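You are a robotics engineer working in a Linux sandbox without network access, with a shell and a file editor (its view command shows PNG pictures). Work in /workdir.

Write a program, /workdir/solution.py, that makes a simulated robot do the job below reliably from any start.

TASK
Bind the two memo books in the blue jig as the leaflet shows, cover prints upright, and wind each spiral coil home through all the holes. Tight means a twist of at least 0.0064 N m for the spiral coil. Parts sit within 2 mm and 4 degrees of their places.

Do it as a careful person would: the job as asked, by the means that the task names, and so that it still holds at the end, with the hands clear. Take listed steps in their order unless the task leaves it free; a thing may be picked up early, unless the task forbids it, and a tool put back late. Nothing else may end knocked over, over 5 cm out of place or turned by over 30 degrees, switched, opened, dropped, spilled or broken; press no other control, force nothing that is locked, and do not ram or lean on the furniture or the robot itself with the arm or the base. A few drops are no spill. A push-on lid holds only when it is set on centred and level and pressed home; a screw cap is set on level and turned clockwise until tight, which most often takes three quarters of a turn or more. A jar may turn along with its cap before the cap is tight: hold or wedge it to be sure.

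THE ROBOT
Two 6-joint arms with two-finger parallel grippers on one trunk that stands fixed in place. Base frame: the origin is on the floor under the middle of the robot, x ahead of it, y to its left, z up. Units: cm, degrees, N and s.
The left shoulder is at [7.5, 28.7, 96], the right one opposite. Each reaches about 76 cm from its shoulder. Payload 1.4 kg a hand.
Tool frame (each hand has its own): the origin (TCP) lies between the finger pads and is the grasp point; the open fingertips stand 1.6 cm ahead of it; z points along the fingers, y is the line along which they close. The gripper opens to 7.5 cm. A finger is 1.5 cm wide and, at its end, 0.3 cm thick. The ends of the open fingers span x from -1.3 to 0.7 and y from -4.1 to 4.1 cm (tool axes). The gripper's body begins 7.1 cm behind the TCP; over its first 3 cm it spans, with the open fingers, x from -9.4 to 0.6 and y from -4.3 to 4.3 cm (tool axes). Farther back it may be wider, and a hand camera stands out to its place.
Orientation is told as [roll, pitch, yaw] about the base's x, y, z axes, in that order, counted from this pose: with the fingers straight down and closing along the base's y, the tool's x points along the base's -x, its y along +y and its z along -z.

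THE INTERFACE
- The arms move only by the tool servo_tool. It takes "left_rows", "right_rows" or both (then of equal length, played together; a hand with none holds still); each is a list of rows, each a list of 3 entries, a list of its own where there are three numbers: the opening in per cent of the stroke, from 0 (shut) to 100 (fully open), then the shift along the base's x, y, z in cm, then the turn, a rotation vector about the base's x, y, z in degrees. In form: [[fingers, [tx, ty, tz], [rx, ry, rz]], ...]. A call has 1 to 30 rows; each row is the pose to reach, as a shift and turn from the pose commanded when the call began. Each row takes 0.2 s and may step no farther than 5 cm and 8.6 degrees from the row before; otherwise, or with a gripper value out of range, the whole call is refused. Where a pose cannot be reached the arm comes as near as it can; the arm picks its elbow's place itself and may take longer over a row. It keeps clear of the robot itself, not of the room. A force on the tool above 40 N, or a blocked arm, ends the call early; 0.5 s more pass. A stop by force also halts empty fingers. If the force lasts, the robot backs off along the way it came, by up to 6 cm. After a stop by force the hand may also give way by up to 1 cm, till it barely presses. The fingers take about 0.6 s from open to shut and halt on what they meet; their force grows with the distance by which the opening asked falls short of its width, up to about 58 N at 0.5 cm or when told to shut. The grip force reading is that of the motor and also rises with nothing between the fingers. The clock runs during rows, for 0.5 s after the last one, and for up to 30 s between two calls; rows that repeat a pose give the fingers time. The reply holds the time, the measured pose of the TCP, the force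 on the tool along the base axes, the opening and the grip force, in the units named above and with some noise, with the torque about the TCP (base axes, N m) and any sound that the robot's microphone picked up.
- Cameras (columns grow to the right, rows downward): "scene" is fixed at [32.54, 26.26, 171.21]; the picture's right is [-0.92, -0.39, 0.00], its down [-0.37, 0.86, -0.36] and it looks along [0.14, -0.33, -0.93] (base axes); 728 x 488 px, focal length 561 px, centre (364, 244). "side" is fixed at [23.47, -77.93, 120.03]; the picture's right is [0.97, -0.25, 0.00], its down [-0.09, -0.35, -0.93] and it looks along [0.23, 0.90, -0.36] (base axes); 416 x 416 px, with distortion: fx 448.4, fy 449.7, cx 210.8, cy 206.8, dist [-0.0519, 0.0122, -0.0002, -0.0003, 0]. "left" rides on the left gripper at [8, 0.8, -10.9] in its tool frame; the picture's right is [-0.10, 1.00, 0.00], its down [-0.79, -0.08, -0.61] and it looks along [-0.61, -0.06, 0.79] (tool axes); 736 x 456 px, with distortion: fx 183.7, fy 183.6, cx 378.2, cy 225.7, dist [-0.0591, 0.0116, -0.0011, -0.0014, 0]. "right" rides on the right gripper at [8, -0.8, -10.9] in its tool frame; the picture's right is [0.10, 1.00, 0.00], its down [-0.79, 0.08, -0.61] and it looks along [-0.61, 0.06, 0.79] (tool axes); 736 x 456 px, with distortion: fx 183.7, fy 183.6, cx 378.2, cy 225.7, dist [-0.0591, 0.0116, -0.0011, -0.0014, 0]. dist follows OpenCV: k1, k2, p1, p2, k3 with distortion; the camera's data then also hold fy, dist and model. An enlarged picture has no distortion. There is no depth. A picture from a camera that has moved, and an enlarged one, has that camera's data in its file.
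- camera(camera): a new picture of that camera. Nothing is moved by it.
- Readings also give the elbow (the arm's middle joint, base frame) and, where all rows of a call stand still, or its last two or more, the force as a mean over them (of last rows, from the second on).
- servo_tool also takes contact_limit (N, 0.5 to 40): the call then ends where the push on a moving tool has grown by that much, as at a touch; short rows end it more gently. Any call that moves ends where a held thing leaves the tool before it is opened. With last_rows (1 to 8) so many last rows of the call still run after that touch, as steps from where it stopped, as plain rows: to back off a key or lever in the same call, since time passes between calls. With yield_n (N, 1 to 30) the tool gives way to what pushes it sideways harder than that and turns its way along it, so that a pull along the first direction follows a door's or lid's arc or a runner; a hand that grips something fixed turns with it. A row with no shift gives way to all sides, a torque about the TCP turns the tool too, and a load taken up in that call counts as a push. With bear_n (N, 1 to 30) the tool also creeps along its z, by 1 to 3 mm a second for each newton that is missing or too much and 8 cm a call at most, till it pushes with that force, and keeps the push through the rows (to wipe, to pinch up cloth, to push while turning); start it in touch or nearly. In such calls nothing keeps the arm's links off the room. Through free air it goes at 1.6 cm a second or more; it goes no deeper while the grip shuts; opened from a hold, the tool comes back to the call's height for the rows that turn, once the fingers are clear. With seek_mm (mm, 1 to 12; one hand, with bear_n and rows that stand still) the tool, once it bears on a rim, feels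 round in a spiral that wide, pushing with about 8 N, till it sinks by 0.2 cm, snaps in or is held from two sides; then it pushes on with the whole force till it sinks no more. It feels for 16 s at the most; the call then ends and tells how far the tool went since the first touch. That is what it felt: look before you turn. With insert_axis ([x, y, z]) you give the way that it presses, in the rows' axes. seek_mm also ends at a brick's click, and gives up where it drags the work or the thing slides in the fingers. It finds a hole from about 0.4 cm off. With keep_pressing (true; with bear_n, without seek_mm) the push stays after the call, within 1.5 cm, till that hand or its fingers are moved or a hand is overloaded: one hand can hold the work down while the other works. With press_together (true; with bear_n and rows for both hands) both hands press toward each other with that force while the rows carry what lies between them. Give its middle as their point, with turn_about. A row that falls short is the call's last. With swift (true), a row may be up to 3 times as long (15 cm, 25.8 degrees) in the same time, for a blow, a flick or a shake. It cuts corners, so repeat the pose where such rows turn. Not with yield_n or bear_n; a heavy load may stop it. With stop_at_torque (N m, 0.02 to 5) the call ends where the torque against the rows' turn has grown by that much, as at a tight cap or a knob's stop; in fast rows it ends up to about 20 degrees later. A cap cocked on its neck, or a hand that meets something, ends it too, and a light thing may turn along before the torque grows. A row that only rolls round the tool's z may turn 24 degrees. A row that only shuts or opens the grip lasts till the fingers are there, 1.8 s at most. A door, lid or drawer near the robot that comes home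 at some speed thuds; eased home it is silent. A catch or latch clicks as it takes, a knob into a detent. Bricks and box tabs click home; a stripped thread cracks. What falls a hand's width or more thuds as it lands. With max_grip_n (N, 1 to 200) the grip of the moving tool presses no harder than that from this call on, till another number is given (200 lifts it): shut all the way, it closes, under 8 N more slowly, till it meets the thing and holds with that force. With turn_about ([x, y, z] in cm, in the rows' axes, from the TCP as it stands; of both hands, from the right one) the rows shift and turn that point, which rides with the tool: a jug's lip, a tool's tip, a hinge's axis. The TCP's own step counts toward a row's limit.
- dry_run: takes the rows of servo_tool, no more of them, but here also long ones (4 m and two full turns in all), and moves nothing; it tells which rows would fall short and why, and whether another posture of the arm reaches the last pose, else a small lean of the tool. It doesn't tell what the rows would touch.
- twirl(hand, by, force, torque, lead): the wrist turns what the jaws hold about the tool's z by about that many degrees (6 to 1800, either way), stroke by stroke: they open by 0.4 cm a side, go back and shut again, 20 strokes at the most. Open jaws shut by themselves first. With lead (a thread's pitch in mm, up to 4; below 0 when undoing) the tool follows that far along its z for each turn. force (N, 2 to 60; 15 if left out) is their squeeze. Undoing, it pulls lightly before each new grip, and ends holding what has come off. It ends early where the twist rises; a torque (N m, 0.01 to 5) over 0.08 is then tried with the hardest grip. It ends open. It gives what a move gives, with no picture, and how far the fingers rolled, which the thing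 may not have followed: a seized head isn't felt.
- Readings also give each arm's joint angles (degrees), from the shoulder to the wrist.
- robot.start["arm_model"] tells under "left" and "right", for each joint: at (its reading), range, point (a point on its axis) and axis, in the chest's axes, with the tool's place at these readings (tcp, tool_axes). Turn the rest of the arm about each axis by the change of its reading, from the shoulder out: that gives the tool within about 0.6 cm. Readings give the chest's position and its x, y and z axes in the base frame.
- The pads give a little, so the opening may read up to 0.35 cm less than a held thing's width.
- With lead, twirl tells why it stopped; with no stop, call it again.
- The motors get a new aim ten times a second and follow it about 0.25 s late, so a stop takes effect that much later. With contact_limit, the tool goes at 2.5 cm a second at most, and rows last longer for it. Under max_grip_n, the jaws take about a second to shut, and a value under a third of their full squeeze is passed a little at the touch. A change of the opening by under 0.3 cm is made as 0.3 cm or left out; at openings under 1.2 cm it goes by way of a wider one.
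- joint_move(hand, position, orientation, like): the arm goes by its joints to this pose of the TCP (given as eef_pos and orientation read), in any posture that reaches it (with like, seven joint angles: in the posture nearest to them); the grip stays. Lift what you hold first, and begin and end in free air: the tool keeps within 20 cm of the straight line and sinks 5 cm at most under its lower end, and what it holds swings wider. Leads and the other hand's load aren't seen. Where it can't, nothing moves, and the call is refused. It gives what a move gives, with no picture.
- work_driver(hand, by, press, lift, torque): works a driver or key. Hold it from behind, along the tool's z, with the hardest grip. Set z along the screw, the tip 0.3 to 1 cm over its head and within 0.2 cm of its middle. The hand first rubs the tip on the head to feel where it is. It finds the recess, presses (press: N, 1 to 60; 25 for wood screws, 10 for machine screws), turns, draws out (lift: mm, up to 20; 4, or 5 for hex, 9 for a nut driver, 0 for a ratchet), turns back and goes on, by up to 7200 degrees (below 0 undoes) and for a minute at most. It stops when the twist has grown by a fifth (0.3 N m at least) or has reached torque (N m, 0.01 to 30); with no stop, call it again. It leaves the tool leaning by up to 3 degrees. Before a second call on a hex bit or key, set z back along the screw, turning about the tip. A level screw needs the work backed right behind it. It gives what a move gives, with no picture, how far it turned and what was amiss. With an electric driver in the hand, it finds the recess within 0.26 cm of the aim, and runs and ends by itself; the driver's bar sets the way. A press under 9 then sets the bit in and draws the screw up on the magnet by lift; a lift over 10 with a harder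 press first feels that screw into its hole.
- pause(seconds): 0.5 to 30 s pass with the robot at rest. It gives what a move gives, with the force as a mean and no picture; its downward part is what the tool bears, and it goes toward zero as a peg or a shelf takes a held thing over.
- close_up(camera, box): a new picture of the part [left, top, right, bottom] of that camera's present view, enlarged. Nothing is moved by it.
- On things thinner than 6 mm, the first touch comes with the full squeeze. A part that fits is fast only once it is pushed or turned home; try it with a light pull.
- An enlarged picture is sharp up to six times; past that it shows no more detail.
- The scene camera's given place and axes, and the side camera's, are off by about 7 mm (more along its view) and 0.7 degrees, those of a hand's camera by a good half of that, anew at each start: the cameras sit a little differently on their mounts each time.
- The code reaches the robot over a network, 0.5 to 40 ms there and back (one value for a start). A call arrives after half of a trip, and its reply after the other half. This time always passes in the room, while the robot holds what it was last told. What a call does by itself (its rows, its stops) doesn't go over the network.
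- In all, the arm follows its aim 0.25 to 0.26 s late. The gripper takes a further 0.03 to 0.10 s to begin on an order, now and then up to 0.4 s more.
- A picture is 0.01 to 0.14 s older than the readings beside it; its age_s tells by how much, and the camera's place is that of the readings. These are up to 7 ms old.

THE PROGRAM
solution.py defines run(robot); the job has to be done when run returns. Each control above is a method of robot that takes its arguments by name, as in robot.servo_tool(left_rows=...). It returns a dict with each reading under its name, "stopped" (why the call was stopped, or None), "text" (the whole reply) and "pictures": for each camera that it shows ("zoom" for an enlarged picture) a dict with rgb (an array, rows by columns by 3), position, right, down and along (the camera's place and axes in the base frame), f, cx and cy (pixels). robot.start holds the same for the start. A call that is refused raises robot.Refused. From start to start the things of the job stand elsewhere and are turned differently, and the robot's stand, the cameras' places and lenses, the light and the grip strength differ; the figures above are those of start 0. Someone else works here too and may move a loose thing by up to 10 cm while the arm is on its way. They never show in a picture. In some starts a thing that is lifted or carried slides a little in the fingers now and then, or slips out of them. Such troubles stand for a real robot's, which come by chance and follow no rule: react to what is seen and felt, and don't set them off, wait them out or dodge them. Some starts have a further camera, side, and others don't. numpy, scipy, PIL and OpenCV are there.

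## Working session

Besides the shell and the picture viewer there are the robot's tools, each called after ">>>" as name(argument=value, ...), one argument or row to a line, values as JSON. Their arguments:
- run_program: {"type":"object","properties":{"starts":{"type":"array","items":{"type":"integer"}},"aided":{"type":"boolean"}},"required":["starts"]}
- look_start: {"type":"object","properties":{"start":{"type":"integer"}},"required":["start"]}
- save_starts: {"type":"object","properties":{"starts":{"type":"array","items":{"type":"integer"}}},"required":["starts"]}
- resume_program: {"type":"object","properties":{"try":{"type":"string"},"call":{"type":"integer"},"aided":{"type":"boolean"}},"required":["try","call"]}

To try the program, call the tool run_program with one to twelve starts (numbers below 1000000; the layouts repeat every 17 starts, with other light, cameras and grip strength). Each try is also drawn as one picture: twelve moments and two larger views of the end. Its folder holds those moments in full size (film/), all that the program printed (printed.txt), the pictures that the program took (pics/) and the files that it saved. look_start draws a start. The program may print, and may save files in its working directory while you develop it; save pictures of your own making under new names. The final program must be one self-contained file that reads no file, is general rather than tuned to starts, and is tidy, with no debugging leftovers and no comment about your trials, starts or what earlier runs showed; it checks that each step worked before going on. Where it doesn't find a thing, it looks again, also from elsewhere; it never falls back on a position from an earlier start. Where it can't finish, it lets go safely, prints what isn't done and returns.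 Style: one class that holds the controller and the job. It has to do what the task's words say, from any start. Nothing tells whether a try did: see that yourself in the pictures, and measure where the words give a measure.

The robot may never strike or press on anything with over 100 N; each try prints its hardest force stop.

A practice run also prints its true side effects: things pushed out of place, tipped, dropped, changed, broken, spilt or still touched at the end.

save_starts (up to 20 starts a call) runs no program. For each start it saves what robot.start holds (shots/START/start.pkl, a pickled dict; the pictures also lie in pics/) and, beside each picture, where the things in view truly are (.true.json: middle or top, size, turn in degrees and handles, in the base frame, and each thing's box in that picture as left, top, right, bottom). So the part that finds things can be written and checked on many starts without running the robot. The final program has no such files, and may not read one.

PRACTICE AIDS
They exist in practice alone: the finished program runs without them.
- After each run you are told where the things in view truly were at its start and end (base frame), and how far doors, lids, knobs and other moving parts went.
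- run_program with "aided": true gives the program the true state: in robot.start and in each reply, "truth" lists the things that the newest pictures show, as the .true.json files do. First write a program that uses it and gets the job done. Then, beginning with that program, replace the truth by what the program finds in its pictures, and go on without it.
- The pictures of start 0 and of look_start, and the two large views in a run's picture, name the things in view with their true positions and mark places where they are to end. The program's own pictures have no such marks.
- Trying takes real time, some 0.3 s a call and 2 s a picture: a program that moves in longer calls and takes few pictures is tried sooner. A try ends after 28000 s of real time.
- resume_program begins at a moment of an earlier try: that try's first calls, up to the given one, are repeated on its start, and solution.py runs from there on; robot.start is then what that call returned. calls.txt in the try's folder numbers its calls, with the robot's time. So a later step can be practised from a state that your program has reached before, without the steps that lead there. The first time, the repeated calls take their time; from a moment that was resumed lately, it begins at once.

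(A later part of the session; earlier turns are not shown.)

```bash
cd /workdir; sed -n 400,720p tools/bind.py
```

```text
        self.find(side + " rack", [side], rack_parts(side, self.laid[side]), (x - 31, x + 6), ys, np.arange(-63, 64, 9))

    def find_board(self):
        x, y, _ = self.where("jig")[:3, 3]
        self.find("peg board", SIDES, board_parts(), (x - 31, x - 3), (y - 22, y + 22), np.arange(-63, 64, 9))

    def survey(self):
        """Find the jig, and learn from it and from the fingers how the arms and cameras truly stand."""
        for side in SIDES:
            self.stand_by(side)
            self.picture(side)
            self.look_at_fingers(side)
        self.find("jig", SIDES, jig_parts(), (35, 75), (-20, 30), (-6, 0, 6))
        for side in SIDES:
            out = OUTWARD[side]
            self.spot(self.picture(side), "jig")
            self.travel(side, pose(self.where("jig")[:3, 3] + (-9, 9 * out, 20), turn(-Y * 20) @ leaning(-90 * out, 30)))
            self.look(side, "jig", border=5)
            self.grip(side, 2.4)
            self.look_at_fingers(side)
            self.find_rack(side)
        self.find_board()

    def confirm(self, side, name, *more, **options):
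        """Measure a loose thing that a hand has come to; it has to be where it was."""
        if not self.look(side, name, *more, least=0.45, **options):
            self.doubted.add(name)
            raise RuntimeError("the %s isn't as it was" % name)

    def check_load(self, side, watcher, **options):
        """Make sure that a hand still holds its load, and measure how that now lies in the fingers."""
        load = side + " load"
        self.loosen(load, self.things[load].slides)
        for _ in range(3):
            if self.now[side + "_opening"] < self.things[load].width - 0.04:
                break
            view = self.picture(watcher, carry(self.where(load), self.things[load].body.corners), 4)
            self.spot(view, "jig")
            if self.spot(view, load, least=0.5):
                return
            self.loosen(load, self.things[load].slides)
        raise RuntimeError("the %s hand's load isn't to be seen" % side)

    # ------------------------------------------------------------ the sheets

    def plan_sheet(self, side, layer):
        """The grasp (in the sheet's axes) and the tilt that suit both the rack and the jig."""
        out, best = OUTWARD[side], None
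        hand = self.outline(side, 2.4)
        rack = self.where(side + " rack") @ slot(layer)
        at_rack, at_jig = self.obstacles(side, [side + " rack"]), self.obstacles(side, ["jig", side + " sheet"])
        for tilt in (-14, -10, -18, -22):
            seat = self.seat(side, layer) @ pose(axes=turn(Y * (tilt - LEAN)))
            for lean in (28, 35, 20):
                for along in (1, 0, 2, -1, 3, -2, 4, -3):
                    grasp = pose((0, along * out, 6.6), leaning(-90 * out, lean))
                    there = [rack @ grasp, shifted(rack @ grasp, 4 * Z)]
                    here = [seat @ grasp, shifted(seat @ grasp, (1.5, 0, 4)), shifted(seat @ grasp, (3.5, 0, 1.5))]
                    room = min(self.room_left(hand, there, at_rack), self.room_left(hand, here, at_jig))
                    cost = 3 * max(0, 1.8 - room) + abs(tilt + 14) / 8 + abs(lean - 28) / 15 + abs(along - 1) / 5
                    if best is None or cost < best[0]:
                        cost += 10 * self.trace(side, there + here, self.arms[side].chain.at)[1]
                        if best is None or cost < best[0]:
                            best = cost, grasp, tilt, (lean, along, room)
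        self.note("plan", side, layer, best[0], best[2:])
        return best[1:3]

    def fetch_sheet(self, side, layer):
        name = side + " rack"
        if name in self.doubted:
            self.find_rack(side)
        grasp, tilt = self.plan_sheet(side, layer)
        self.grip(side, 2.4)

        def goal(up):
            return shifted(self.where(name) @ slot(layer) @ grasp, up * Z)

        self.travel(side, goal(5))
        self.loosen(name, [0.2, 0.2, 0, 0, 0, 1])
        self.confirm(side, name)
        self.line(side, goal(2.6))
        self.confirm(side, name)
        self.line(side, goal(0), step=0.6)
        self.home_in(side, goal(0), within=0.2, tries=3)
        held = inverse(self.tool(side)) @ self.where(name) @ slot(layer)
        self.mark("closing", side)
        width = self.grip(side, 0, 25)
        self.note("width", width, "held", gap(inverse(grasp), held))
        if not THICK[layer] - 0.17 < width < THICK[layer] + 0.15:
            self.doubted.add(name)
            raise RuntimeError("the %s hand has missed its sheet" % side)
        normal, along = Y * np.sign(held[1, 0]), unit(held[:3, 1] * (1, 0, 1))
        held = pose(held[:3, 3] * (1, 0, 1), np.c_[normal, along, np.cross(normal, along)])
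        self.expect(side + " load", solid([sheet_part(side, layer)]), held, [0.05, 0.15, 0.15, 1, 0.7, 0.7], side,
                    width=width, slides=[0.02, 0.6, 0.6, 5, 0.2, 0.2], source=(name, slot(layer)), tilt=tilt, touching=False)
        self.things[name].body = solid(rack_parts(side, layer + 1))
        self.line(side, shifted(self.tool(side), 4 * Z), step=0.6)
        self.mark("lifted", side)

    def mark(self, *a):
        pass

    def fingertip(self, side, layer, axes, offset, front, along, up):
        """The tool's pose with the fingers' ends, offset toward the jig's back, at a point before a sheet's seat."""
        point = carry(self.seat(side, layer), (-front, along, up))
        return pose(point - axes @ (Y * OUTWARD[side] * offset + 1.6 * Z), axes)

    def set_sheet(self, side, layer):
        """Lower the held sheet into the trough, leaning forward, and tip it back against the others."""
        load, thick = side + " load", THICK[layer]
        tilt = self.things[load].tilt

        def goal(front, up, along=-0.05):
            """The tool's pose with the sheet's rear lower edge so far from its seat."""
            edge = self.seat(side, layer) @ pose((thick / 2 - front, along, up), turn(Y * (tilt - LEAN))) @ pose(-X * thick / 2)
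            return edge @ inverse(self.where(load)) @ self.tool(side)

        slant = np.radians(LEAN - tilt)
        free = 1.24 - sum(THICK[:layer]) - thick / np.cos(slant)
        floor = max(thick * np.sin(slant), 0.64 - free / np.tan(slant))
        self.travel(side, goal(1.5, 5.5))
        self.look(side, "jig")
        self.check_load(side, OTHER[side])
        for left in (2, 1, 0):
            self.line(side, goal(0.7, 3.6))
            self.check_load(side, OTHER[side])
            self.look(side, "jig", load)
            self.mark("over", side)
            self.home_in(side, goal(0.35, 3.3), point=(inverse(self.tool(side)) @ self.where(load))[:3, 3])
            self.line(side, goal(0.05, 2.6), goal(-0.1, 1.8, -0.25), goal(-0.15, floor + 0.1, -0.3), step=0.3)
            self.check_load(side, OTHER[side])
            miss = gap(self.seat(side, layer), self.where(load))
            self.note("down", miss, "floor", floor)
            if abs(miss[1]) < 0.4 and miss[2] < floor + 0.6 and abs(miss[3]) < 3.5:
                break
            self.line(side, shifted(self.tool(side), 3.5 * Z))
            if not left:
                raise RuntimeError("a sheet doesn't go down into the %s trough" % side)
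        self.line(side, goal(-0.15, floor - 0.15, -0.3), step=0.3)
        self.mark("down", side)
        axes = self.tool(side)[:3, :3]
        along = (inverse(self.seat(side, layer)) @ self.tool(side) @ pose(1.6 * Z))[1, 3]
        self.grip(side, 1.25)
        del self.things[load]
        self.laid[side] = layer + 1
        arc = [(thick / 2 + r * np.sin(a), r * np.cos(a))
               for a, r in zip(np.linspace(slant, np.arcsin((1.4 - thick) / 6.7), 4)[1:], (6.2, 6.5, 6.7))]
        self.line(side, *[self.fingertip(side, layer, axes, -0.62, front, along, up)
                          for front, up in arc + [(0.9 - thick / 2, 7.8), (1.5, 9.3)]], step=0.5)
        self.mark("laid", side)

    def press_sheet(self, side, layer):
        """Press a sheet flat against the back wall with the shut fingers."""
        axes, face = turn(-Y * 14) @ leaning(-90 * OUTWARD[side], 28), THICK[layer] / 2 - 0.3
        self.grip(side, 0, 25)

        def at(front, up):
            return self.fingertip(side, layer, axes, 0.3, front, 0, up)

        self.travel(side, at(2.2, 9))
        self.look(side, "jig")
        self.line(side, at(1.1, 3.4), step=1)
        self.line(side, at(face, 3.2), at(face, 2.9), step=0.3)
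        self.line(side, at(1.3, 3.4), at(2.2, 9.5), step=1)
        self.mark("pressed", side)

    def touch_up(self, book, spot, options, moves):
        """Lead a spot of the shut fingers through points (along, up) of a book's upper front edge.

        The options are (cost, hand, tool axes)."""
        layer = self.laid[book] - 1
        moves = [np.add(moves[0], (0, 2.3)), *moves, np.add(moves[-1], (0, 2.3))]

        def path(axes):
            points = carry(self.seat(book, layer), [(-THICK[layer] / 2, along, 7.6 + up) for along, up in moves])
            return [pose(point - axes @ spot, axes) for point in points]

        hardship = {side: self.hardship(side, 0, ["jig", "left sheet", "right sheet", OTHER[side] + " hand"]) for side in SIDES}
        cost, side, axes = cheapest(options, lambda side, axes: hardship[side](path(axes), 1.2))
        self.note("touch", cost, side, moves)
        self.stand_by(OTHER[side])
        self.grip(side, 0, 25)
        self.travel(side, path(axes)[0])
        self.look(side, "jig")
        self.home_in(side, shifted(path(axes)[0], -0.5 * Z), spot)
        self.line(side, *path(axes)[1:], step=0.3)
        self.stand_by(side)

    def shove_sheets(self, book, way, start, end, up=0):
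        """Push a book's sheets along the trough, by their upper corner."""
        options = [(lean / 20 + abs(heading) / 20, side, leaning(heading, lean))
                   for side in SIDES for lean in (15, 25, 35, 45) for heading in (0, -20 * OUTWARD[side])]
        self.touch_up(book, (-0.3, 0.4 * way, 0.7), options, [(start, up), (end, up), (end - 0.7 * way, up)])

    def tap_sheet(self, book, along, up):
        """Push a book's front sheet down by its upper edge."""
        options = [(tilt / 10, book, turn(-Y * tilt) @ leaning(-90 * OUTWARD[book], 28)) for tilt in (0, 7, 14, 21)]
        self.touch_up(book, (0.49, 0, 1.6), options, [(along, up + 0.3), (along, -0.6), (along, 0.5)])

    def sheet_error(self, side, book):
        """How far the front sheet of a book is from its seat: along the trough, and upward at its two ends."""
        name, layer = book + " sheet", self.laid[book] - 1
        seat = inverse(self.where("jig")) @ self.seat(book, layer) @ pose((-0.04, -0.03, 0.04), turn(Y * 0.6))
        view = self.picture(side, carry(self.trough(book), box((-2, 1), (-2, 15), (-2, 10))), 1)
        self.spot(view, "jig")
        self.expect(name, solid([sheet_part(book, layer)], 0.15), seat, [0.06, 0.5, 0.4, 3, 0.7, 0.3], "jig")
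        if not self.spot(view, name, least=0.5):
            return None
        ends = carry(inverse(self.where("jig") @ seat) @ self.where(name), [(0, -6.35, 0), (0, 6.35, 0)])
        return ends[:, 1].mean(), *ends[:, 2]

    def lay(self, side, layer):
        """Bring a sheet from its rack to its seat."""
        if self.laid[side] == layer:
            if side + " load" not in self.things:
                self.fetch_sheet(side, layer)
            self.set_sheet(side, layer)
        self.press_sheet(side, layer)
        for limit in (0.13, 0.15, 0.18, 0.2, 0.2):
            self.stand_by(side)
            error = self.sheet_error(side, side) or self.sheet_error(OTHER[side], side)
            self.note("error", side, layer, np.array(error or 9.))
            if error is None:
                break
            along, low, high = error
            if along < limit and max(low, high) < limit + 0.04:
                return
            if low > 1.2:
                self.shove_sheets(side, 1, along - 6.4, -5.2, low)
            else:
                self.shove_sheets(side, -1, 6.9 + max(0, along), 6)
            self.press_sheet(side, layer)
            if max(low, high) > limit:
                self.tap_sheet(side, 3 * np.clip((high - low) / max(low, high), -1, 1), max(low, high))
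        raise RuntimeError("a sheet of the %s book isn't in its seat" % side)

    # ------------------------------------------------------------ the coils

    def plan_coil(self, book, peg):
        """The hand, its grasp on the coil and its heading over the book that suit both the peg and the book."""
        foot, mouth = self.where("peg board") @ pose((0, peg, 1.2)), self.where(book + " sheet") @ pose(MOUTH)
        others = [y for y in self.pegged if y != peg]
        self.pegged, both = others, self.pegged
        hardship = {side: self.hardship(side, 3.6) for side in SIDES}
        self.pegged = both

        def grasp(lean, height, heading):
            return pose(height * Z, leaning(heading, lean)) @ pose(-0.3 * Z)

        def at_peg(side, lean, height, heading):
            T = pose(foot[:3, 3]) @ grasp(lean, height, heading)
            return hardship[side]([T, T @ pose(-4 * Z), shifted(T, 5 * Z)], 1.3)

        def at_book(side, lean, height, heading):
            return hardship[side]([mouth @ pose(up * Z) @ grasp(lean, height, heading) for up in (-0.3, 3)], 1.2)

        def both_places(*hold):
            headings = [(abs(heading) / 90, *hold, heading) for heading in range(-90, 91, 15)]
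            found[hold] = cheapest(headings, at_peg), cheapest([(2 * c, *rest) for c, *rest in headings], at_book)
            return found[hold][0][0] + found[hold][1][0]

        found = {}
        cost, *hold = cheapest([((side != book) / 2 + (lean - 40) / 25 + (height - 3.2) / 2, side, lean, height)
                                for side in SIDES for lean in (40, 50, 60, 68) for height in (3.2, 4.4, 6)], both_places)
        pick, enter = (option[-1] for option in found[tuple(hold)])
        self.note("plan coil", cost, hold, pick, enter)
        return hold[0], inverse(foot) @ pose(foot[:3, 3]) @ grasp(*hold[1:], pick), enter

    def find_ends(self, view, name, low, high):
        """Find where a coil begins on its screw line, between two heights."""
        heights, count = np.arange(low, high + WIRE_LENGTH, PITCH / 40), round(WIRE_LENGTH / PITCH * 40)
        C = inverse(self.camera(view.side))
        others = [(body, C @ at, 0.08) for body, at in self.scenery([name])]
        evidence = wire_evidence(view, C @ self.where(name), heights, others)
        score = np.convolve(evidence, np.ones(count), "valid")
        best = np.flatnonzero(score > score.max() - 1)
        self.note_ends(view, C @ self.where(name), heights, others, evidence, heights[best], score.max())
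        self.things[name].body = coil(np.clip(self.things[name].body.foot, *heights[best[[0, -1]]] - 0.08))
        return self.things[name].body.foot

    def foot(self, name):
        return self.where(name) @ pose(self.things[name].body.foot * Z)

    def fetch_coil(self, book):
        if "peg board" in self.doubted:
            self.find_board()
        peg = max(self.pegged, key=lambda y: OUTWARD[book] * self.where("peg board")[1, 1] * y)
        side, grasp, heading = self.plan_coil(book, peg)
        foot = pose((0, peg, 1.2))

        def goal():
            return pose(self.foot("coil")[:3, 3], self.where("peg board")[:3, :3]) @ grasp

        self.grip(side, 3.6)
        self.travel(side, shifted(self.where("peg board") @ foot @ grasp @ pose(-4.5 * Z), 3 * Z))
        self.loosen("peg board", [0.5, 0.5, 0, 0, 0, 2])
        self.confirm(side, "peg board")
        self.expect("coil", coil(), foot, [0.12, 0.12, 0.3, 1, 1, 0.01], "peg board")
        self.confirm(side, "peg board", "coil", border=1.5)
        self.things["coil"].body = body = coil(0.2 - self.x[self.slots["coil"]][2])
        self.line(side, goal() @ pose(-3 * Z))
        self.confirm(side, "peg board", "coil", border=1.5)
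        self.line(side, goal(), step=0.5)
        self.look(side, "coil", border=1.5)
        self.home_in(side, goal())
        held = inverse(self.tool(side)) @ self.where("coil")
        del self.things["coil"]
        width = self.grip(side, 0, 20)
        self.note("width", width, "foot", body.foot)
        if abs(width - 1.72) > 0.25:
            self.doubted.add("peg board")
            raise RuntimeError("the %s hand has missed its coil" % side)
        self.pegged.remove(peg)
        self.expect(side + " load", body, held, [0.15, 0.15, 0.1, 1.5, 1.5, 0.01], side,
                    width=1.4, slides=[0.1, 0.1, 0.1, 1, 1, 0], source=("peg board", foot), heading=heading, touching=False)
        self.line(side, shifted(self.tool(side), 4.5 * Z), step=0.5)
        self.look(side, side + " load", border=1.5)
        self.mark("picked", side)

    def watch(self, side, target):
        """Put a hand where its camera sees a point of the jig from the hand's own side."""
```

```bash
cd /workdir; sed -n 720,960p tools/bind.py; cat tools/wrap.py; cat tools/lg.sh; cat tools/t_peck.py
```

```text
        """Put a hand where its camera sees a point of the jig from the hand's own side."""
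        hardship = self.hardship(side, None)

        def place(angle, away, up):
            return viewpoint(target + turn(Z * OUTWARD[side] * -angle) @ (-away * X) + up * Z, target, 22)

        cost, *best = cheapest([(abs(angle - 72) / 30 + (away - 12) / 8 + (up - 8) / 8, angle, away, up) for angle in (72, 60, 48, 36)
                                for away in (12, 16, 21) for up in (8, 12, 17)], lambda *a: hardship([place(*a)], 4))
        self.note("watch", cost, best)
        self.travel(side, place(*best))

    def mouth(self, book):
        return self.where(book + " sheet") @ pose(MOUTH)

    def enter_coil(self, book, side):
        """Rake the held coil over the book's edge until it has caught in the top hole."""
        load, cover = side + " load", book + " sheet"

        def held():
            return inverse(self.tool(side)) @ self.foot(load)

        def tip():
            return (inverse(self.mouth(book)) @ self.foot(load))[:3, 3]

        def over(*point):
            spin = self.things[load].heading - np.degrees(np.arctan2(held()[2, 1], held()[2, 0]))
            return self.mouth(book) @ pose(point, turn(Z * spin)) @ inverse(held())

        def rake(depth, span):
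            """Draw the tip to and fro, a little farther back each time, until it sinks."""
            self.line(side, over(0.05 - span, -span, 0.5), step=0.3)
            self.home_in(side, over(0.05 - span, -span, 0.4), point=held()[:3, 3], tries=2)
            self.line(side, over(0.05 - span, -span, depth), step=0.15)
            highest = tip()[2]
            self.probe(side, book, depth, tip())
            for k, x in enumerate(np.arange(0.05 - span, span, 0.075)):
                self.drive(side, self.trace(side, [over(x, y * (-1) ** k, depth) for y in np.linspace(-span, span, 7)[1:]])[0])
                self.probe(side, book, k, tip())
                highest = max(highest, tip()[2])
                if tip()[2] < max(depth + 0.15, highest - 0.2):
                    break

        def lift():
            x, y, up = tip()
            for _ in range(3):
                if tip()[2] < max(up + 0.65, 0.3):
                    self.line(side, over(x, y, max(up + 0.85, 0.5, tip()[2] + 0.3)), step=0.2)

        def cover_lifted(slid=0.6):
            near = self.picture(side, carry(self.mouth(book), box((-1, 1), (-4, 1), (-3, 3 + tip()[2]))), 0.3)
            starts = np.linspace((-0.1, 2.5, 6), (-0.1, 5, 6), 15)
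            edge = 6 + reach_of_colour(near, inverse(self.camera(side)) @ self.where(cover), starts, Z)
            self.note("edge", edge, tip())
            if edge > 7.95 and self.things[load].touching:
                return True
            self.spot(near, cover), self.spot(near, load)
            self.find_ends(near, load, self.things[load].body.foot - slid, self.things[load].body.foot + slid)
            far = self.picture(OTHER[side], carry(self.mouth(book), box((-1, 1), (-5, 1), (-3, 3))), 0.5)
            self.spot(far, cover), self.spot(far, load)
            return False

        if not self.things[load].touching:
            self.travel(side, over(0, 0, 3))
            self.watch(OTHER[side], self.mouth(book)[:3, 3])
            self.check_load(side, OTHER[side])
            for each in SIDES:
                self.look(each, cover, load)
            self.line(side, over(0, 0, 1.8), step=0.5)
            cover_lifted(1.6)
            self.line(side, over(-0.2, -0.25, 0.8), step=0.5)
            cover_lifted()
            self.mark("hover", side)
        depth = -0.3
        for span in (0.3, 0.3, 0.35, 0.4, 0.45):
            if not self.things[load].touching:
                self.things[load].touching = True
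                rake(depth, span)
                depth -= 0.25 if tip()[2] < depth + 0.15 else 0.08
            sunk = tip()
            lift()
            self.loosen(load, [0.05, 0.05, 0.05, 0.5, 0.5, 0])
            if cover_lifted():
                self.line(side, over(*sunk), over(*sunk - 0.25 * Z), step=0.2)
                body = self.things[load].body
                place = pose(MOUTH) @ pose((-0.33 - body.foot) * Z, (inverse(self.mouth(book)) @ self.where(load))[:3, :3])
                self.things.pop(load)
                self.expect(book + " coil", body, place, [0.1, 0.1, 0.3, 1, 1, 0.01], cover)
                self.grip(side, 4)
                self.line(side, self.tool(side) @ pose(-3.5 * Z))
                self.mark("caught", side)
                return
            self.things[load].touching = False
        raise RuntimeError("the coil doesn't catch in the %s book" % book)

    def wind_coil(self, book):
        """Roll the coil down with one finger, then twist it tight."""
        name, cover = book + " coil", book + " sheet"

        def finger(lean, heading, along, off, up):
            """The tool's pose by the lowest corner of its left finger, which is so far off the coil's left side."""
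            corner = pose(axes=turn(Z * heading)) @ pose((along, 0.88 + off, up), leaning(0, lean))
            return self.mouth(book) @ corner @ pose((-0.49, -2, -1.6))

        def penalty(side, *slant):
            return hardship[side]([finger(*slant, *at) for at in ((-3, 0.6, 3), (0, 0, 1.4), (3, 0, 0.8))]
                                  + [finger(slant[0], slant[1] + swing, 1.5, 1.1, 0.9) for swing in (-15, 15)], 1.2)

        def depth():
            """How far the coil's tip is down from the top of the book."""
            view = self.picture(side, carry(self.mouth(book), box((-1, 1), (-5, 1), (-8, 10))), 0.5)
            self.loosen(cover, [0.03, 0.05, 0.03, 0.1, 0.3, 0.1])
            self.spot(view, "jig"), self.spot(view, cover), self.spot(view, name)
            top = (inverse(self.where(name)) @ self.mouth(book))[2, 3]
            return top - self.find_ends(view, name, top - 8, top + 1)

        def twist():
            """Turn the coil in a grip so light that the fingers slide once it is tight."""
            astride = finger(slant[0], slant[1] + 15, 1.5, 1.12, 0.9)
            self.line(side, astride)
            self.look(side, cover, name, border=0.5)
            self.home_in(side, finger(slant[0], slant[1] + 15, 1.5, 1.12, 0.9), tries=3)
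            self.note("twist width", self.grip(side, 0, 3))
            hold = inverse(self.mouth(book)) @ self.tool(side)
            self.line(side, *[self.mouth(book) @ pose(-Z * swing / 200, turn(-Z * swing)) @ hold for swing in (10, 20, 30)], step=0.5)
            self.probe2(side, book, 0)
            self.grip(side, 4)

        def stroke(count, press):
            rub = [(0, 0.5, 1.45), (0, -press, 1.4), (2.9, -press, 0.7), (2.9, 0.6, 0.8), (-0.3, 0.6, 1.55)]
            self.line(side, *[finger(*slant, *at) for at in rub * count], step=0.4)

        hardship = {side: self.hardship(side, 4, [cover, name, OTHER[side] + " hand"]) for side in SIDES}
        cost, side, *slant = cheapest([((side != book) / 2 + (lean - 60) / 10 + abs(heading - 34) / 30, side, lean, heading)
                                       for side in SIDES for lean in (60, 66, 72) for heading in range(2, 43, 8)], penalty)
        self.note("plan wind", cost, side, slant)
        self.stand_by(OTHER[side])
        self.grip(side, 4)
        self.travel(side, finger(*slant, -3, 0.6, 3))
        self.look(side, "jig", cover)
        self.line(side, finger(*slant, -0.3, 0.6, 1.55))
        down, press = depth(), 0.55
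        while down < HOME - 0.25:
            self.probe2(side, book, down)
            if press > 1.35:
                raise RuntimeError("the coil of the %s book doesn't turn" % book)
            count, before = int(np.clip((HOME + 0.4 - down) / 0.35, 1, 4)), down
            stroke(count, press)
            down = depth()
            press += 0.15 * (down < before + 0.2 * count)
        stroke(2, press)
        self.probe2(side, book, depth())
        self.mark("wound", side)
        twist()
        twist()
        self.line(side, finger(*slant, -0.3, 0.6, 1.55))
        down = depth()
        self.probe2(side, book, down)
        self.line(side, finger(*slant, -3, 0.6, 3))
        self.mark("tight", side)
        if down < HOME - 0.25:
            raise RuntimeError("the coil of the %s book isn't home" % book)

    def bind(self, book):
        """Bring a coil from its peg into a book, and wind it home."""
        if book + " coil" not in self.things:
            if not self.loaded():
                self.fetch_coil(book)
            self.enter_coil(book, self.loaded()[0])
        self.wind_coil(book)
        for side in SIDES:
            self.stand_by(side)

    # ------------------------------------------------------------ the job

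    def loaded(self):
        return [side for side in SIDES if side + " load" in self.things]

    def withdraw(self):
        """After a setback, take the hands away from the work and see what they still hold."""
        self.things.pop("coil", None)
        for side in SIDES:
            load = self.things.get(side + " load")
            if load and self.grip(side, 0, 25) < load.width - 0.045:
                self.doubted.add(load.source[0])
                self.pegged += [load.source[1][1, 3]] if load.body.wire else []
                del self.things[side + " load"]
            elif load and load.touching:
                return
            if side not in self.loaded():
                self.grip(side, max(2.4, self.now[side + "_opening"]))
            if self.tool(side)[2, 3] < TABLE_TOP + 20:
                self.line(side, shifted(self.tool(side), 5 * Z) @ pose(-2 * Z * (side not in self.loaded())))
            self.stand_by(side)

    def let_go(self, side):
        """Set a load back where it came from, unless it rests on its book, and open the hand."""
        load = self.things[side + " load"]
        name, place = load.source
        if not load.touching:
            place = place @ pose(-load.body.foot * Z if load.body.wire else 0 * Z)
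            goal = self.where(name) @ place @ inverse(self.where(side + " load")) @ self.tool(side)
            self.travel(side, shifted(goal, 4.5 * Z))
            self.home_in(side, shifted(goal, 4 * Z))
            self.line(side, goal, step=0.4)
        self.grip(side, 3.6 if load.body.wire else 2.4)
        del self.things[side + " load"]

    def persist(self, step, *arguments):
        for left in (3, 2, 1, 0):
            try:
                return step(*arguments)
            except (RuntimeError, self.robot.Refused) as trouble:
                self.note("TROUBLE", trouble)
                if not left:
                    raise
                self.withdraw()

    def work(self):
        steps = [("finding the jig and the parts", self.survey)]
        steps += [("laying the %s of the %s book" % (name, side), self.lay, side, layer)
                  for layer, name in enumerate(SHEET_NAMES) for side in SIDES]
        steps += [("binding the %s book" % book, self.bind, book) for book in SIDES]
        try:
            while steps:
                self.mark("step", steps[0][0])
                self.persist(*steps[0][1:])
                steps.pop(0)
            print("Both books are bound.")
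        except (RuntimeError, self.robot.Refused) as trouble:
            print("Stopped: %s. Not done: %s." % (trouble, "; ".join(step[0] for step in steps)))
            for step, *arguments in [(self.withdraw,), *[(self.let_go, side) for side in self.loaded()], (self.withdraw,)]:
                try:
                    step(*arguments)
                except (RuntimeError, KeyError, self.robot.Refused) as trouble:
                    print("Clearing the hands was cut short: %s." % trouble)
import pickle, time, os
import bind
from bind import *
np.set_printoptions(precision=2,suppress=True,linewidth=220)
LOG=open('log.txt','w',buffering=1)
import builtins
def print(*a):builtins.print(*a,file=LOG)
KEEP=('arms','things','slots','x','cov','taken','laid','pegged','n','k')
class Dbg(Binder):
    n=0;k=0;cases=False;truthful=False;skew=0;J=None
    def __init__(s,robot,state=None):
        if state is None:super().__init__(robot)
        else:
            s.robot=robot;s.__dict__.update(pickle.load(open(state,'rb')));s.now.update(robot.start)
    def call(s,name,**a):
        s.n+=1;r=super().call(name,**a)
        if r.get('stopped') or any(w in r['text'] for w in('sound','hear','thud','click','crack','microph')):print('   call',s.n,name,'STOP',r.get('stopped'),r['text'][-200:])
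        return r
    def note(s,*a):
        if a[0]=='TROUBLE':builtins.print('call',s.n,*a)
        print('  ',*[np.round(v,2) if isinstance(v,(float,np.floating)) else v for v in a])
    def note_fit(s,view,body,T0,T,hiding,v,G,share,surprise,good):
        s.k+=1;im=((view.rgb/255.)**.75*255).astype('u1')
        if s.cases:pickle.dump(({**view.__dict__,'log':None,'soft':None,'rgb':cv2.imencode('.png',view.rgb)[1]},body,T0,T,hiding,s.search,next((n for n,t in s.things.items() if t.body is body),'other')),open(f'case{s.k:03d}.pkl','wb'))
        for TT,col in((T0,(255,255,0)),(T,(255,0,0) if good else (255,0,255))):
            for u,w in edge_points(view,body,TT,hiding,600 if TT is T else 150)[1]:cv2.circle(im,(int(round(u)),int(round(w))),1,col,-1)
        cv2.putText(im,str(s.k),(5,25),0,.9,(255,255,255),2)
        cv2.imwrite(f'fit{s.k:03d}.jpg',im[...,::-1])
        name=next((n for n,t in s.things.items() if t.body is body),'other')
        print(f'   fit{s.k} {view.side[0]} {name}',v,'sd',np.sqrt(np.diag(np.linalg.inv(G+np.eye(6)*.05))),f'share {share:.2f} surprise {surprise:.0f}','' if good else 'BAD')
    def save(s):
        pickle.dump({k:v for k,v in s.__dict__.items() if k not in('robot','note_fit')}|{'now':{k:v for k,v in s.now.items() if k!='pictures'}},open(f'state{s.n}.pkl','wb'))
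    def mark(s,what,side):
        print(f'== {what} {side} call {s.n} t={s.now["time"]}');s.save()
        if s.truthful and what in('down','laid','pressed','coil'):s.peek(what,side)
    def peek(s,what,side,name='jig'):
        v=s.picture(OTHER[side],carry(s.trough(side),box((-2,1),(-1,15),(0,12))),1)
        cv2.imwrite(f'peek{s.n:03d}_{what}.jpg',v.rgb[...,::-1])
        J=s.where('jig')[:3,3]
        for t in s.now.get('truth',[]):
            if np.abs(np.array(t['centre'][:2])-s.trough(side)[:2,3]-[0,7]).max()<8:print('      truth',t['name'],t['centre'],t.get('yaw'),t.get('tilt'))
    def snap(s,side,name,points,border=1.):
        v=s.picture(side,points,border);cv2.imwrite(name+'.png',v.rgb[...,::-1])
        pickle.dump((v,s.camera(side),s.tool(side),{n:s.where(n) for n in s.things},s.now.get('truth')),open(name+'.pkl','wb'));return v
    def truth(s,word='coil'):
        for t in s.now.get('truth',[]):
            if word in t['name']:print('      truth',{k:v for k,v in t.items() if k!='box'})
    def fix(s):
        for a in s.arms.values():a.stuck=getattr(a,'stuck',np.zeros(6))
        for t in s.things.values():
            if not hasattr(t.body,'wire'):t.body.wire=0
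        return s
    def tr(s,tag,side='left',pic=False):
        if pic:s.peek2(tag,side)
        y=s.trough(side)[1,3]+7;o=''
        for t in s.now.get('truth',[]):
            if abs(t['centre'][1]-y-(6 if 'coil' in t['name'] else 0))<4 and t['centre'][0]>s.trough(side)[0,3]-4 and t['name'] in('spiral coil','front cover','back board'):o+=f" {t['name'][:2]} {t['centre']} {t['yaw']} {t['tilt']}"
        print(tag,s.n,o,'| F',s.now[side+'_ft_force'],'w',s.now[side+'_opening'],s.now[side+'_gripper_force'])
    def peek2(s,tag,side):
        v=s.picture(OTHER[side],carry(s.trough(side),box((-2,1),(8,15),(0,17))),1)
        cv2.imwrite(f'peek{s.n:03d}_{tag}.jpg',v.rgb[...,::-1])
    def rel(s,side='left',J=None):
        if not s.truthful:return ''
        J=np.r_[np.round((s.where('jig')[:2,3]-(2,-.5))/5)*5+(2,-.5),74] if s.J is None else s.J
        """true coil bottom in the true trough frame (assuming it leans as the trough)"""
        T=pose(J)@station(1 if side=='left' else 0);o=''
        for t in s.now.get('truth',[]):
            c=carry(inverse(T),t['centre'])
            if t['name']=='spiral coil' and abs(c[1]-12.75)<4 and abs(c[0])<4:o+=f"coil {c-4.9*Z} yaw {t['yaw']} tilt {t['tilt']}"
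        for t in s.now.get('truth',[]):
            c=carry(inverse(T),t['centre'])
            if t['name'] in('back board','front cover') and abs(c[1]-6.4)<4 and abs(c[0])<4:o+=f" | {t['name'][0]} {c-[0,6.35,3.8]} {t['tilt']}"
        return o
    def tr(s,tag,side='left',hand='left',pic=True):
        if pic:s.peek2(tag,side,hand)
        b=gap(s.trough(side),s.where(hand+' load')) if hand+' load' in s.things else ''
        print(f'{tag:8s}',s.n,s.rel(side),'\n        belief',b,'F',s.now[hand+'_ft_force'],'w',s.now[hand+'_opening'])
    def peek2(s,tag,side,hand='left'):
        v=s.picture(OTHER[hand],carry(s.trough(side),box((-2,1),(10,15),(4,12))),1)
        cv2.imwrite(f'peek{s.n:03d}_{tag}.jpg',v.rgb[...,::-1])
    def at(s,up,az,x=-.62,y=12.8,side='left',hand='left'):
        C=inverse(s.tool(hand))@s.where(hand+' load');f=C[:3,:3].T@Z;az0=np.degrees(np.arctan2(f[1],f[0]))
        return s.trough(side)@pose((x,y,7.6+up),turn(Z*(az-az0)))@inverse(C)
    def tip(s,hand='left'):return (inverse(s.tool(hand))@s.where(hand+' load'))[:3,3]
    def true(s,name,side='left',hand='left',pic=True):
        if pic:s.picture(hand,carry(s.trough(side),box((-2,1),(0,15),(0,12))),1)
        T=pose(s.J)@station(1 if side=='left' else 0)
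        for t in s.now.get('truth',[]):
            c=carry(inverse(T),t['centre'])
            if t['name']==name and abs(c[0])<4 and abs(c[1]-(12.75 if 'coil' in name else 6.4))<4:
                return np.r_[c-([0,0,4.9] if 'coil' in name else [0,6.35,3.8]),t['yaw'],t['tilt']]
        return np.zeros(5)*np.nan
    offsets=[(0,0),(-.12,0),(0,.12),(.12,0),(0,-.12),(0,0),(-.12,.12),(.12,.12),(.12,-.12),(-.12,-.12),(-.24,0),(.24,0),(0,.24),(0,-.24)]
    def probe(s,side,book,aimed,tip):
        if s.truthful:s.call('camera',camera=OTHER[side])
        print('   rake',s.n,aimed,tip,s.rel(book))
    def probe2(s,side,book,down):
        if s.truthful and down==0:s.picture(side,carry(s.trough(book),box((-2,1),(10,15),(4,12))),1)
        print('   wind',s.n,'down %.2f'%down,s.rel(book))
    def note_ends(s,view,place,heights,others,evidence,best,score):
        s.k+=1;pickle.dump((view,place,heights,others,s.now.get('truth')),open(f'ends{s.k:03d}.pkl','wb'));im=((view.rgb/255.)**.75*255).astype('u1')
        for p,k,h in zip(project(view,carry(place,helix(heights))),evidence,heights):
            if k:cv2.circle(im,tuple(np.round(p).clip(-9,999).astype(int).tolist()),1,(0,255,0) if k>0 else (255,0,0) if k<-.2 else (0,0,255),-1)
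        cv2.imwrite(f'fit{s.k:03d}.jpg',im[...,::-1]);print(f'   ends{s.k}',best[[0,-1]],'score %.0f'%score)
#!/bin/bash
# lg.sh run : short log
cat /workdir/runs/$1*/log.txt | grep -v -e '   fit.*[0-9] $' -e travel -e resid | cut -c1-${2:-200}
from wrap import *
def setup(robot,state,s,book,J):
    d=Dbg(robot,state).fix();d.truthful=True;d.J=np.array(J)
    L=s+' load';cover=book+' sheet';o=Record(d=d)
    held=lambda:inverse(d.tool(s))@d.foot(L)
    def over(x,y,up,az=0):
        spin=d.things[L].heading+az-np.degrees(np.arctan2(held()[2,1],held()[2,0]))
        return d.mouth(book)@pose((x,y,up),turn(Z*spin))@inverse(held())
    def tip():return gap(d.mouth(book),d.foot(L)@pose(axes=turn(-Z*np.degrees(np.arctan2(*(inverse(d.mouth(book))@d.foot(L))[[1,0],0])))))[:5]
    def truth():
        d.picture(OTHER[s],carry(d.mouth(book),box((-1,1),(-5,1),(-3,3))),.5);r=d.rel(book);return r[:r.find('|')]+r[r.rfind('|'):]
    def look():
        near=d.picture(s,carry(d.mouth(book),box((-1,1),(-4,1),(-3,3.5))),.3)
        d.loosen(L,[.05,.05,.05,.5,.5,0]);d.spot(near,cover);d.spot(near,L)
        far=d.picture(OTHER[s],carry(d.mouth(book),box((-1,1),(-5,1),(-3,3))),.5);d.spot(far,cover);d.spot(far,L)
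    o.held,o.over,o.tip,o.truth,o.look=held,over,tip,truth,look
    o.go=lambda *p:d.drive(s,d.trace(s,p)[0])
    return o
def true_tip(d,s,book):
    """true bottom of the coil relative to the true top corner of the stack, using the coil's tilt"""
    T=pose(d.J)@station(1 if book=='left' else 0);o=''
    for t in d.now.get('truth',[]):
        c=carry(inverse(T),t['centre'])
        if t['name']=='spiral coil' and abs(c[1]-12.75)<4 and abs(c[0])<4:
            a=np.radians(t['tilt']-15);o+=f"true {c-4.9*np.array([np.sin(a),0,np.cos(a)])-(-.7,12.78+(book=='right')*.08,7.6)} tilt {t['tilt']} yaw {t['yaw']}"
    for t in d.now.get('truth',[]):
        c=carry(inverse(T),t['centre'])
        if t['name']=='front cover' and abs(c[1]-6.4)<4 and abs(c[0])<4:o+=f" | f {c-[0,6.35,3.8]} {t['tilt']}"
    return o
```

```bash
cd /workdir; ls runs | tail -30; ls runs/053*/ | head -20; cat runs/053*/log.txt | grep -v fit | cut -c1-170 | head -60
```

```text
032_start4
033_start10
034_start10
035_start10
036_start10
037_start10
038_start0
038_start15
039_start10
040_start10
041_start1
042_start1
042_start3
043_start3
044_start3
045_start3
046_start3
047_start3
048_start3
049_start3
050_start1
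050_start5
050_start7
050_start8
051_start3
052_start5
053_start5
054_start5
055_start1
055_start7
calls.txt
film
film.png
log.txt
pics
printed.txt
solution.py
hover [-0.38 -0.29  0.13 -0.15  0.25] true [-0.39 -0.41  0.2 ] tilt 15 yaw -66.0 | f [-1.21  0.1   0.07] 15| b [-0.17  0.1   0.04] 
down [-0.36 -0.22 -0.02  0.15 -0.29] true [-0.46 -0.41  0.08] tilt 15 yaw -66.0 | f [-1.21  0.1   0.07] 15| b [-0.17  0.1   0.04] 
0 [-0.22  0.38 -0.11 -0.01 -0.04] true [-0.15 -0.01  0.06] tilt 15 yaw -66.0 | f [-1.21  0.1   0.07] 15| b [-0.17  0.1   0.04] 
1 [-0.04  0.05 -0.02  0.67 -0.77] true [-0.16 -0.11  0.03] tilt 14 yaw -65.0 | f [-1.21  0.1   0.07] 15| b [-0.17  0.1   0.04] 
2 [-0.08  0.47 -0.22  0.03  0.07] true [-0.03  0.09 -0.01] tilt 15 yaw -66.0 | f [-1.21  0.1   0.07] 16| b [-0.17  0.1   0.04] 
3 [ 0.03  0.03 -0.21  0.82 -0.54] true [-0.07 -0.11 -0.23] tilt 15 yaw -64.0 | f [-1.21  0.1   0.07] 15| b [-0.17  0.2   0.04] 
4 [-0.    0.5  -0.21 -0.09  0.11] true [-0.09  0.09 -0.11] tilt 16 yaw -64.0 | f [-1.26  0.2   0.26] 16| b [-0.17  0.2   0.04] 
5 [ 0.09  0.   -0.21  0.71 -0.27] true [-0.07 -0.11 -0.23] tilt 15 yaw -63.0 | f [-1.21  0.1   0.07] 15| b [-0.17  0.2   0.04] 
6 [-0.01  0.44 -0.29  0.09 -0.05] true [-0.06  0.09 -0.21] tilt 16 yaw -64.0 | f [-1.24  0.1   0.16] 16| b [-0.17  0.2   0.04] 
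centre [ 0.13  0.07 -0.24  0.28 -0.64] true [-0.05 -0.01 -0.33] tilt 15 yaw -64.0 | f [-1.21  0.1   0.07] 15| b [-0.17  0.2   0.04] 
lift [0.03 0.13 0.55 0.07 0.24] true [-0.17 -0.01  0.59] tilt 16 yaw -64.0 | f [-1.25  0.1   0.99] 16| b [-0.17  0.2   0.04] 
```

```bash
cd /workdir; cat runs/053*/solution.py; cat runs/052*/solution.py;  cat runs/052*/log.txt | grep -v fit | cut -c1-150 | head -40
```

```text
import sys; sys.path.insert(0,'/workdir/tools')
from t_peck import *
def run(robot):
    s=book='right';o=setup(robot,'/workdir/runs/050_start5/state443.pkl',s,book,(52,-.5,74));d=o.d
    def T():o.truth();return true_tip(d,s,book)+d.rel(book)[d.rel(book).find('| b'):][:24]
    for depth,span in((-.3,.65),(-.38,.65)):
        d.line(s,o.over(-.35,-.3,.5),step=.3);d.home_in(s,o.over(-.35,-.3,.4),point=o.held()[:3,3],tries=2);print('hover',o.tip(),T())
        d.line(s,o.over(-.35,-.3,depth),step=.15);print('down',o.tip(),T());y0=-.3;Z0=[o.tip()[2]]
        for k,x in enumerate(np.arange(-.35,.35,.06)):
            y1=span*(-1)**k
            o.go(*[o.over(x,y,depth) for y in np.linspace(y0,y1,12)[1:]]);y0=y1;print(k,o.tip(),T())
            if o.tip()[2]<-.27:
                d.line(s,o.over(o.tip()[0],0,-.4),step=.15);print('centre',o.tip(),T())
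                d.line(s,o.over(o.tip()[0],0,.5),step=.2);print('lift',o.tip(),T());return
        d.line(s,o.over(*o.tip()[:2],.8),step=.2);print('up',o.tip(),T());o.look();print('looked',o.tip())
import sys; sys.path.insert(0,'/workdir/tools')
from t_peck import *
def run(robot):
    s=book='right';o=setup(robot,'/workdir/runs/050_start5/state443.pkl',s,book,(52,-.5,74));d=o.d
    def T():o.truth();return true_tip(d,s,book)
    print(o.tip(),T())
    for depth,span in((-.3,.3),(-.38,.3)):
        d.line(s,o.over(.05-span,-span,.5),step=.3);d.home_in(s,o.over(.05-span,-span,.4),point=o.held()[:3,3],tries=2);print('hover',o.tip(),T())
        d.line(s,o.over(.05-span,-span,depth),step=.15);print('down',o.tip(),T())
        for k,x in enumerate(np.arange(.05-span,span,.075)):
            o.go(*[o.over(x,y*(-1)**k,depth) for y in np.linspace(-span,span,7)[1:]]);print(k,o.tip(),T())
            d.snap('left',f'r{d.n}',carry(d.mouth(book),box((-1,1),(-1,1),(-1,1.5))),.5)
            if o.tip()[2]<-.25:return
        d.line(s,o.over(*o.tip()[:2],.8),step=.2);print('up',o.tip(),T());o.look();print('looked',o.tip())
[-0.18 -0.07  0.11 -0.12  0.46] true [-0.26 -0.21  0.16] tilt 16 yaw -66.0 | f [-1.21  0.1   0.07] 15
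hover [-0.36 -0.38  0.16 -0.24  0.42] true [-0.58 -0.51  0.17] tilt 16 yaw -66.0 | f [-1.21  0.1   0.07] 15
down [-0.22 -0.32 -0.02  0.2  -0.29] true [-0.34 -0.51  0.01] tilt 15 yaw -66.0 | f [-1.21  0.1   0.07] 16
0 [-0.19  0.09 -0.13 -0.12  0.15] true [-0.15 -0.31  0.06] tilt 15 yaw -66.0 | f [-1.21  0.1   0.07] 15
1 [ 0.08 -0.18 -0.    0.3  -0.8 ] true [-0.05 -0.31  0.08] tilt 15 yaw -66.0 | f [-1.21  0.1   0.07] 15
2 [-0.11  0.2  -0.14  0.14  0.  ] true [-0.05 -0.31  0.08] tilt 15 yaw -66.0 | f [-1.21  0.1   0.07] 15
3 [ 0.08 -0.06  0.01  0.43 -0.33] true [-0.05 -0.21  0.08] tilt 15 yaw -65.0 | f [-1.21  0.1   0.07] 15
4 [ 0.05  0.16 -0.1   0.04 -0.13] true [ 0.07 -0.21  0.01] tilt 15 yaw -66.0 | f [-1.21  0.1   0.07] 15
5 [ 0.25 -0.16  0.01  0.06 -0.35] true [ 0.07 -0.21  0.01] tilt 15 yaw -66.0 | f [-1.21  0.1   0.07] 15
6 [ 0.2   0.32 -0.12  0.11 -0.21] true [ 0.26 -0.21  0.07] tilt 15 yaw -65.0 | f [-1.21  0.1   0.07] 15
7 [ 0.36 -0.01  0.04  0.46 -0.43] true [ 0.26 -0.21  0.07] tilt 15 yaw -65.0 | f [-1.21  0.1   0.07] 15
up [ 0.38  0.05  0.93  0.14 -0.31] true [ 0.22 -0.11  0.99] tilt 15 yaw -65.0 | f [-1.21  0.1   0.07] 15
looked [ 0.24  0.09  1.02  0.4  -0.18]
hover [-0.15 -0.44  0.19 -0.13  0.14] true [-0.15 -0.61  0.06] tilt 15 yaw -65.0 | f [-1.21  0.1   0.07] 15
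down [-0.18 -0.08  0.07  0.32 -0.46] true [-0.05 -0.51  0.08] tilt 15 yaw -65.0 | f [-1.21  0.1   0.07] 15
0 [-0.08  0.05 -0.03  0.18 -0.31] true [ 0.04 -0.41  0.11] tilt 15 yaw -66.0 | f [-1.21  0.1   0.07] 15
1 [ 0.04 -0.21  0.09  0.34 -0.76] true [ 0.03 -0.41  0.08] tilt 14 yaw -65.0 | f [-1.21  0.1   0.07] 15
2 [-0.03  0.08 -0.01 -0.   -0.34] true [ 0.07 -0.41  0.01] tilt 15 yaw -65.0 | f [-1.21  0.1   0.07] 15
3 [ 0.13 -0.14  0.11  0.42 -0.76] true [ 0.16 -0.41  0.01] tilt 14 yaw -65.0 | f [-1.21  0.1   0.07] 16
4 [ 0.12  0.22 -0.04  0.1  -0.2 ] true [ 0.26 -0.31  0.07] tilt 15 yaw -65.0 | f [-1.21  0.1   0.07] 16
5 [ 0.29 -0.08  0.12  0.27 -0.48] true [ 0.26 -0.21  0.07] tilt 15 yaw -65.0 | f [-1.21  0.1   0.07] 16
6 [ 0.36  0.34  0.02  0.23 -0.39] true [ 0.48 -0.11  0.02] tilt 15 yaw -65.0 | f [-1.21  0.1   0.07] 15
7 [ 0.52  0.03  0.12  0.5  -0.84] true [ 0.57 -0.11  0.02] tilt 14 yaw -65.0 | f [-1.21  0.1   0.07] 15
up [ 0.4   0.13  0.9   0.18 -0.1 ] true [ 0.35 -0.11  0.92] tilt 15 yaw -65.0 | f [-1.21  0.1   0.07] 15
looked [ 0.36  0.03  0.89 -0.08 -0.13]
```

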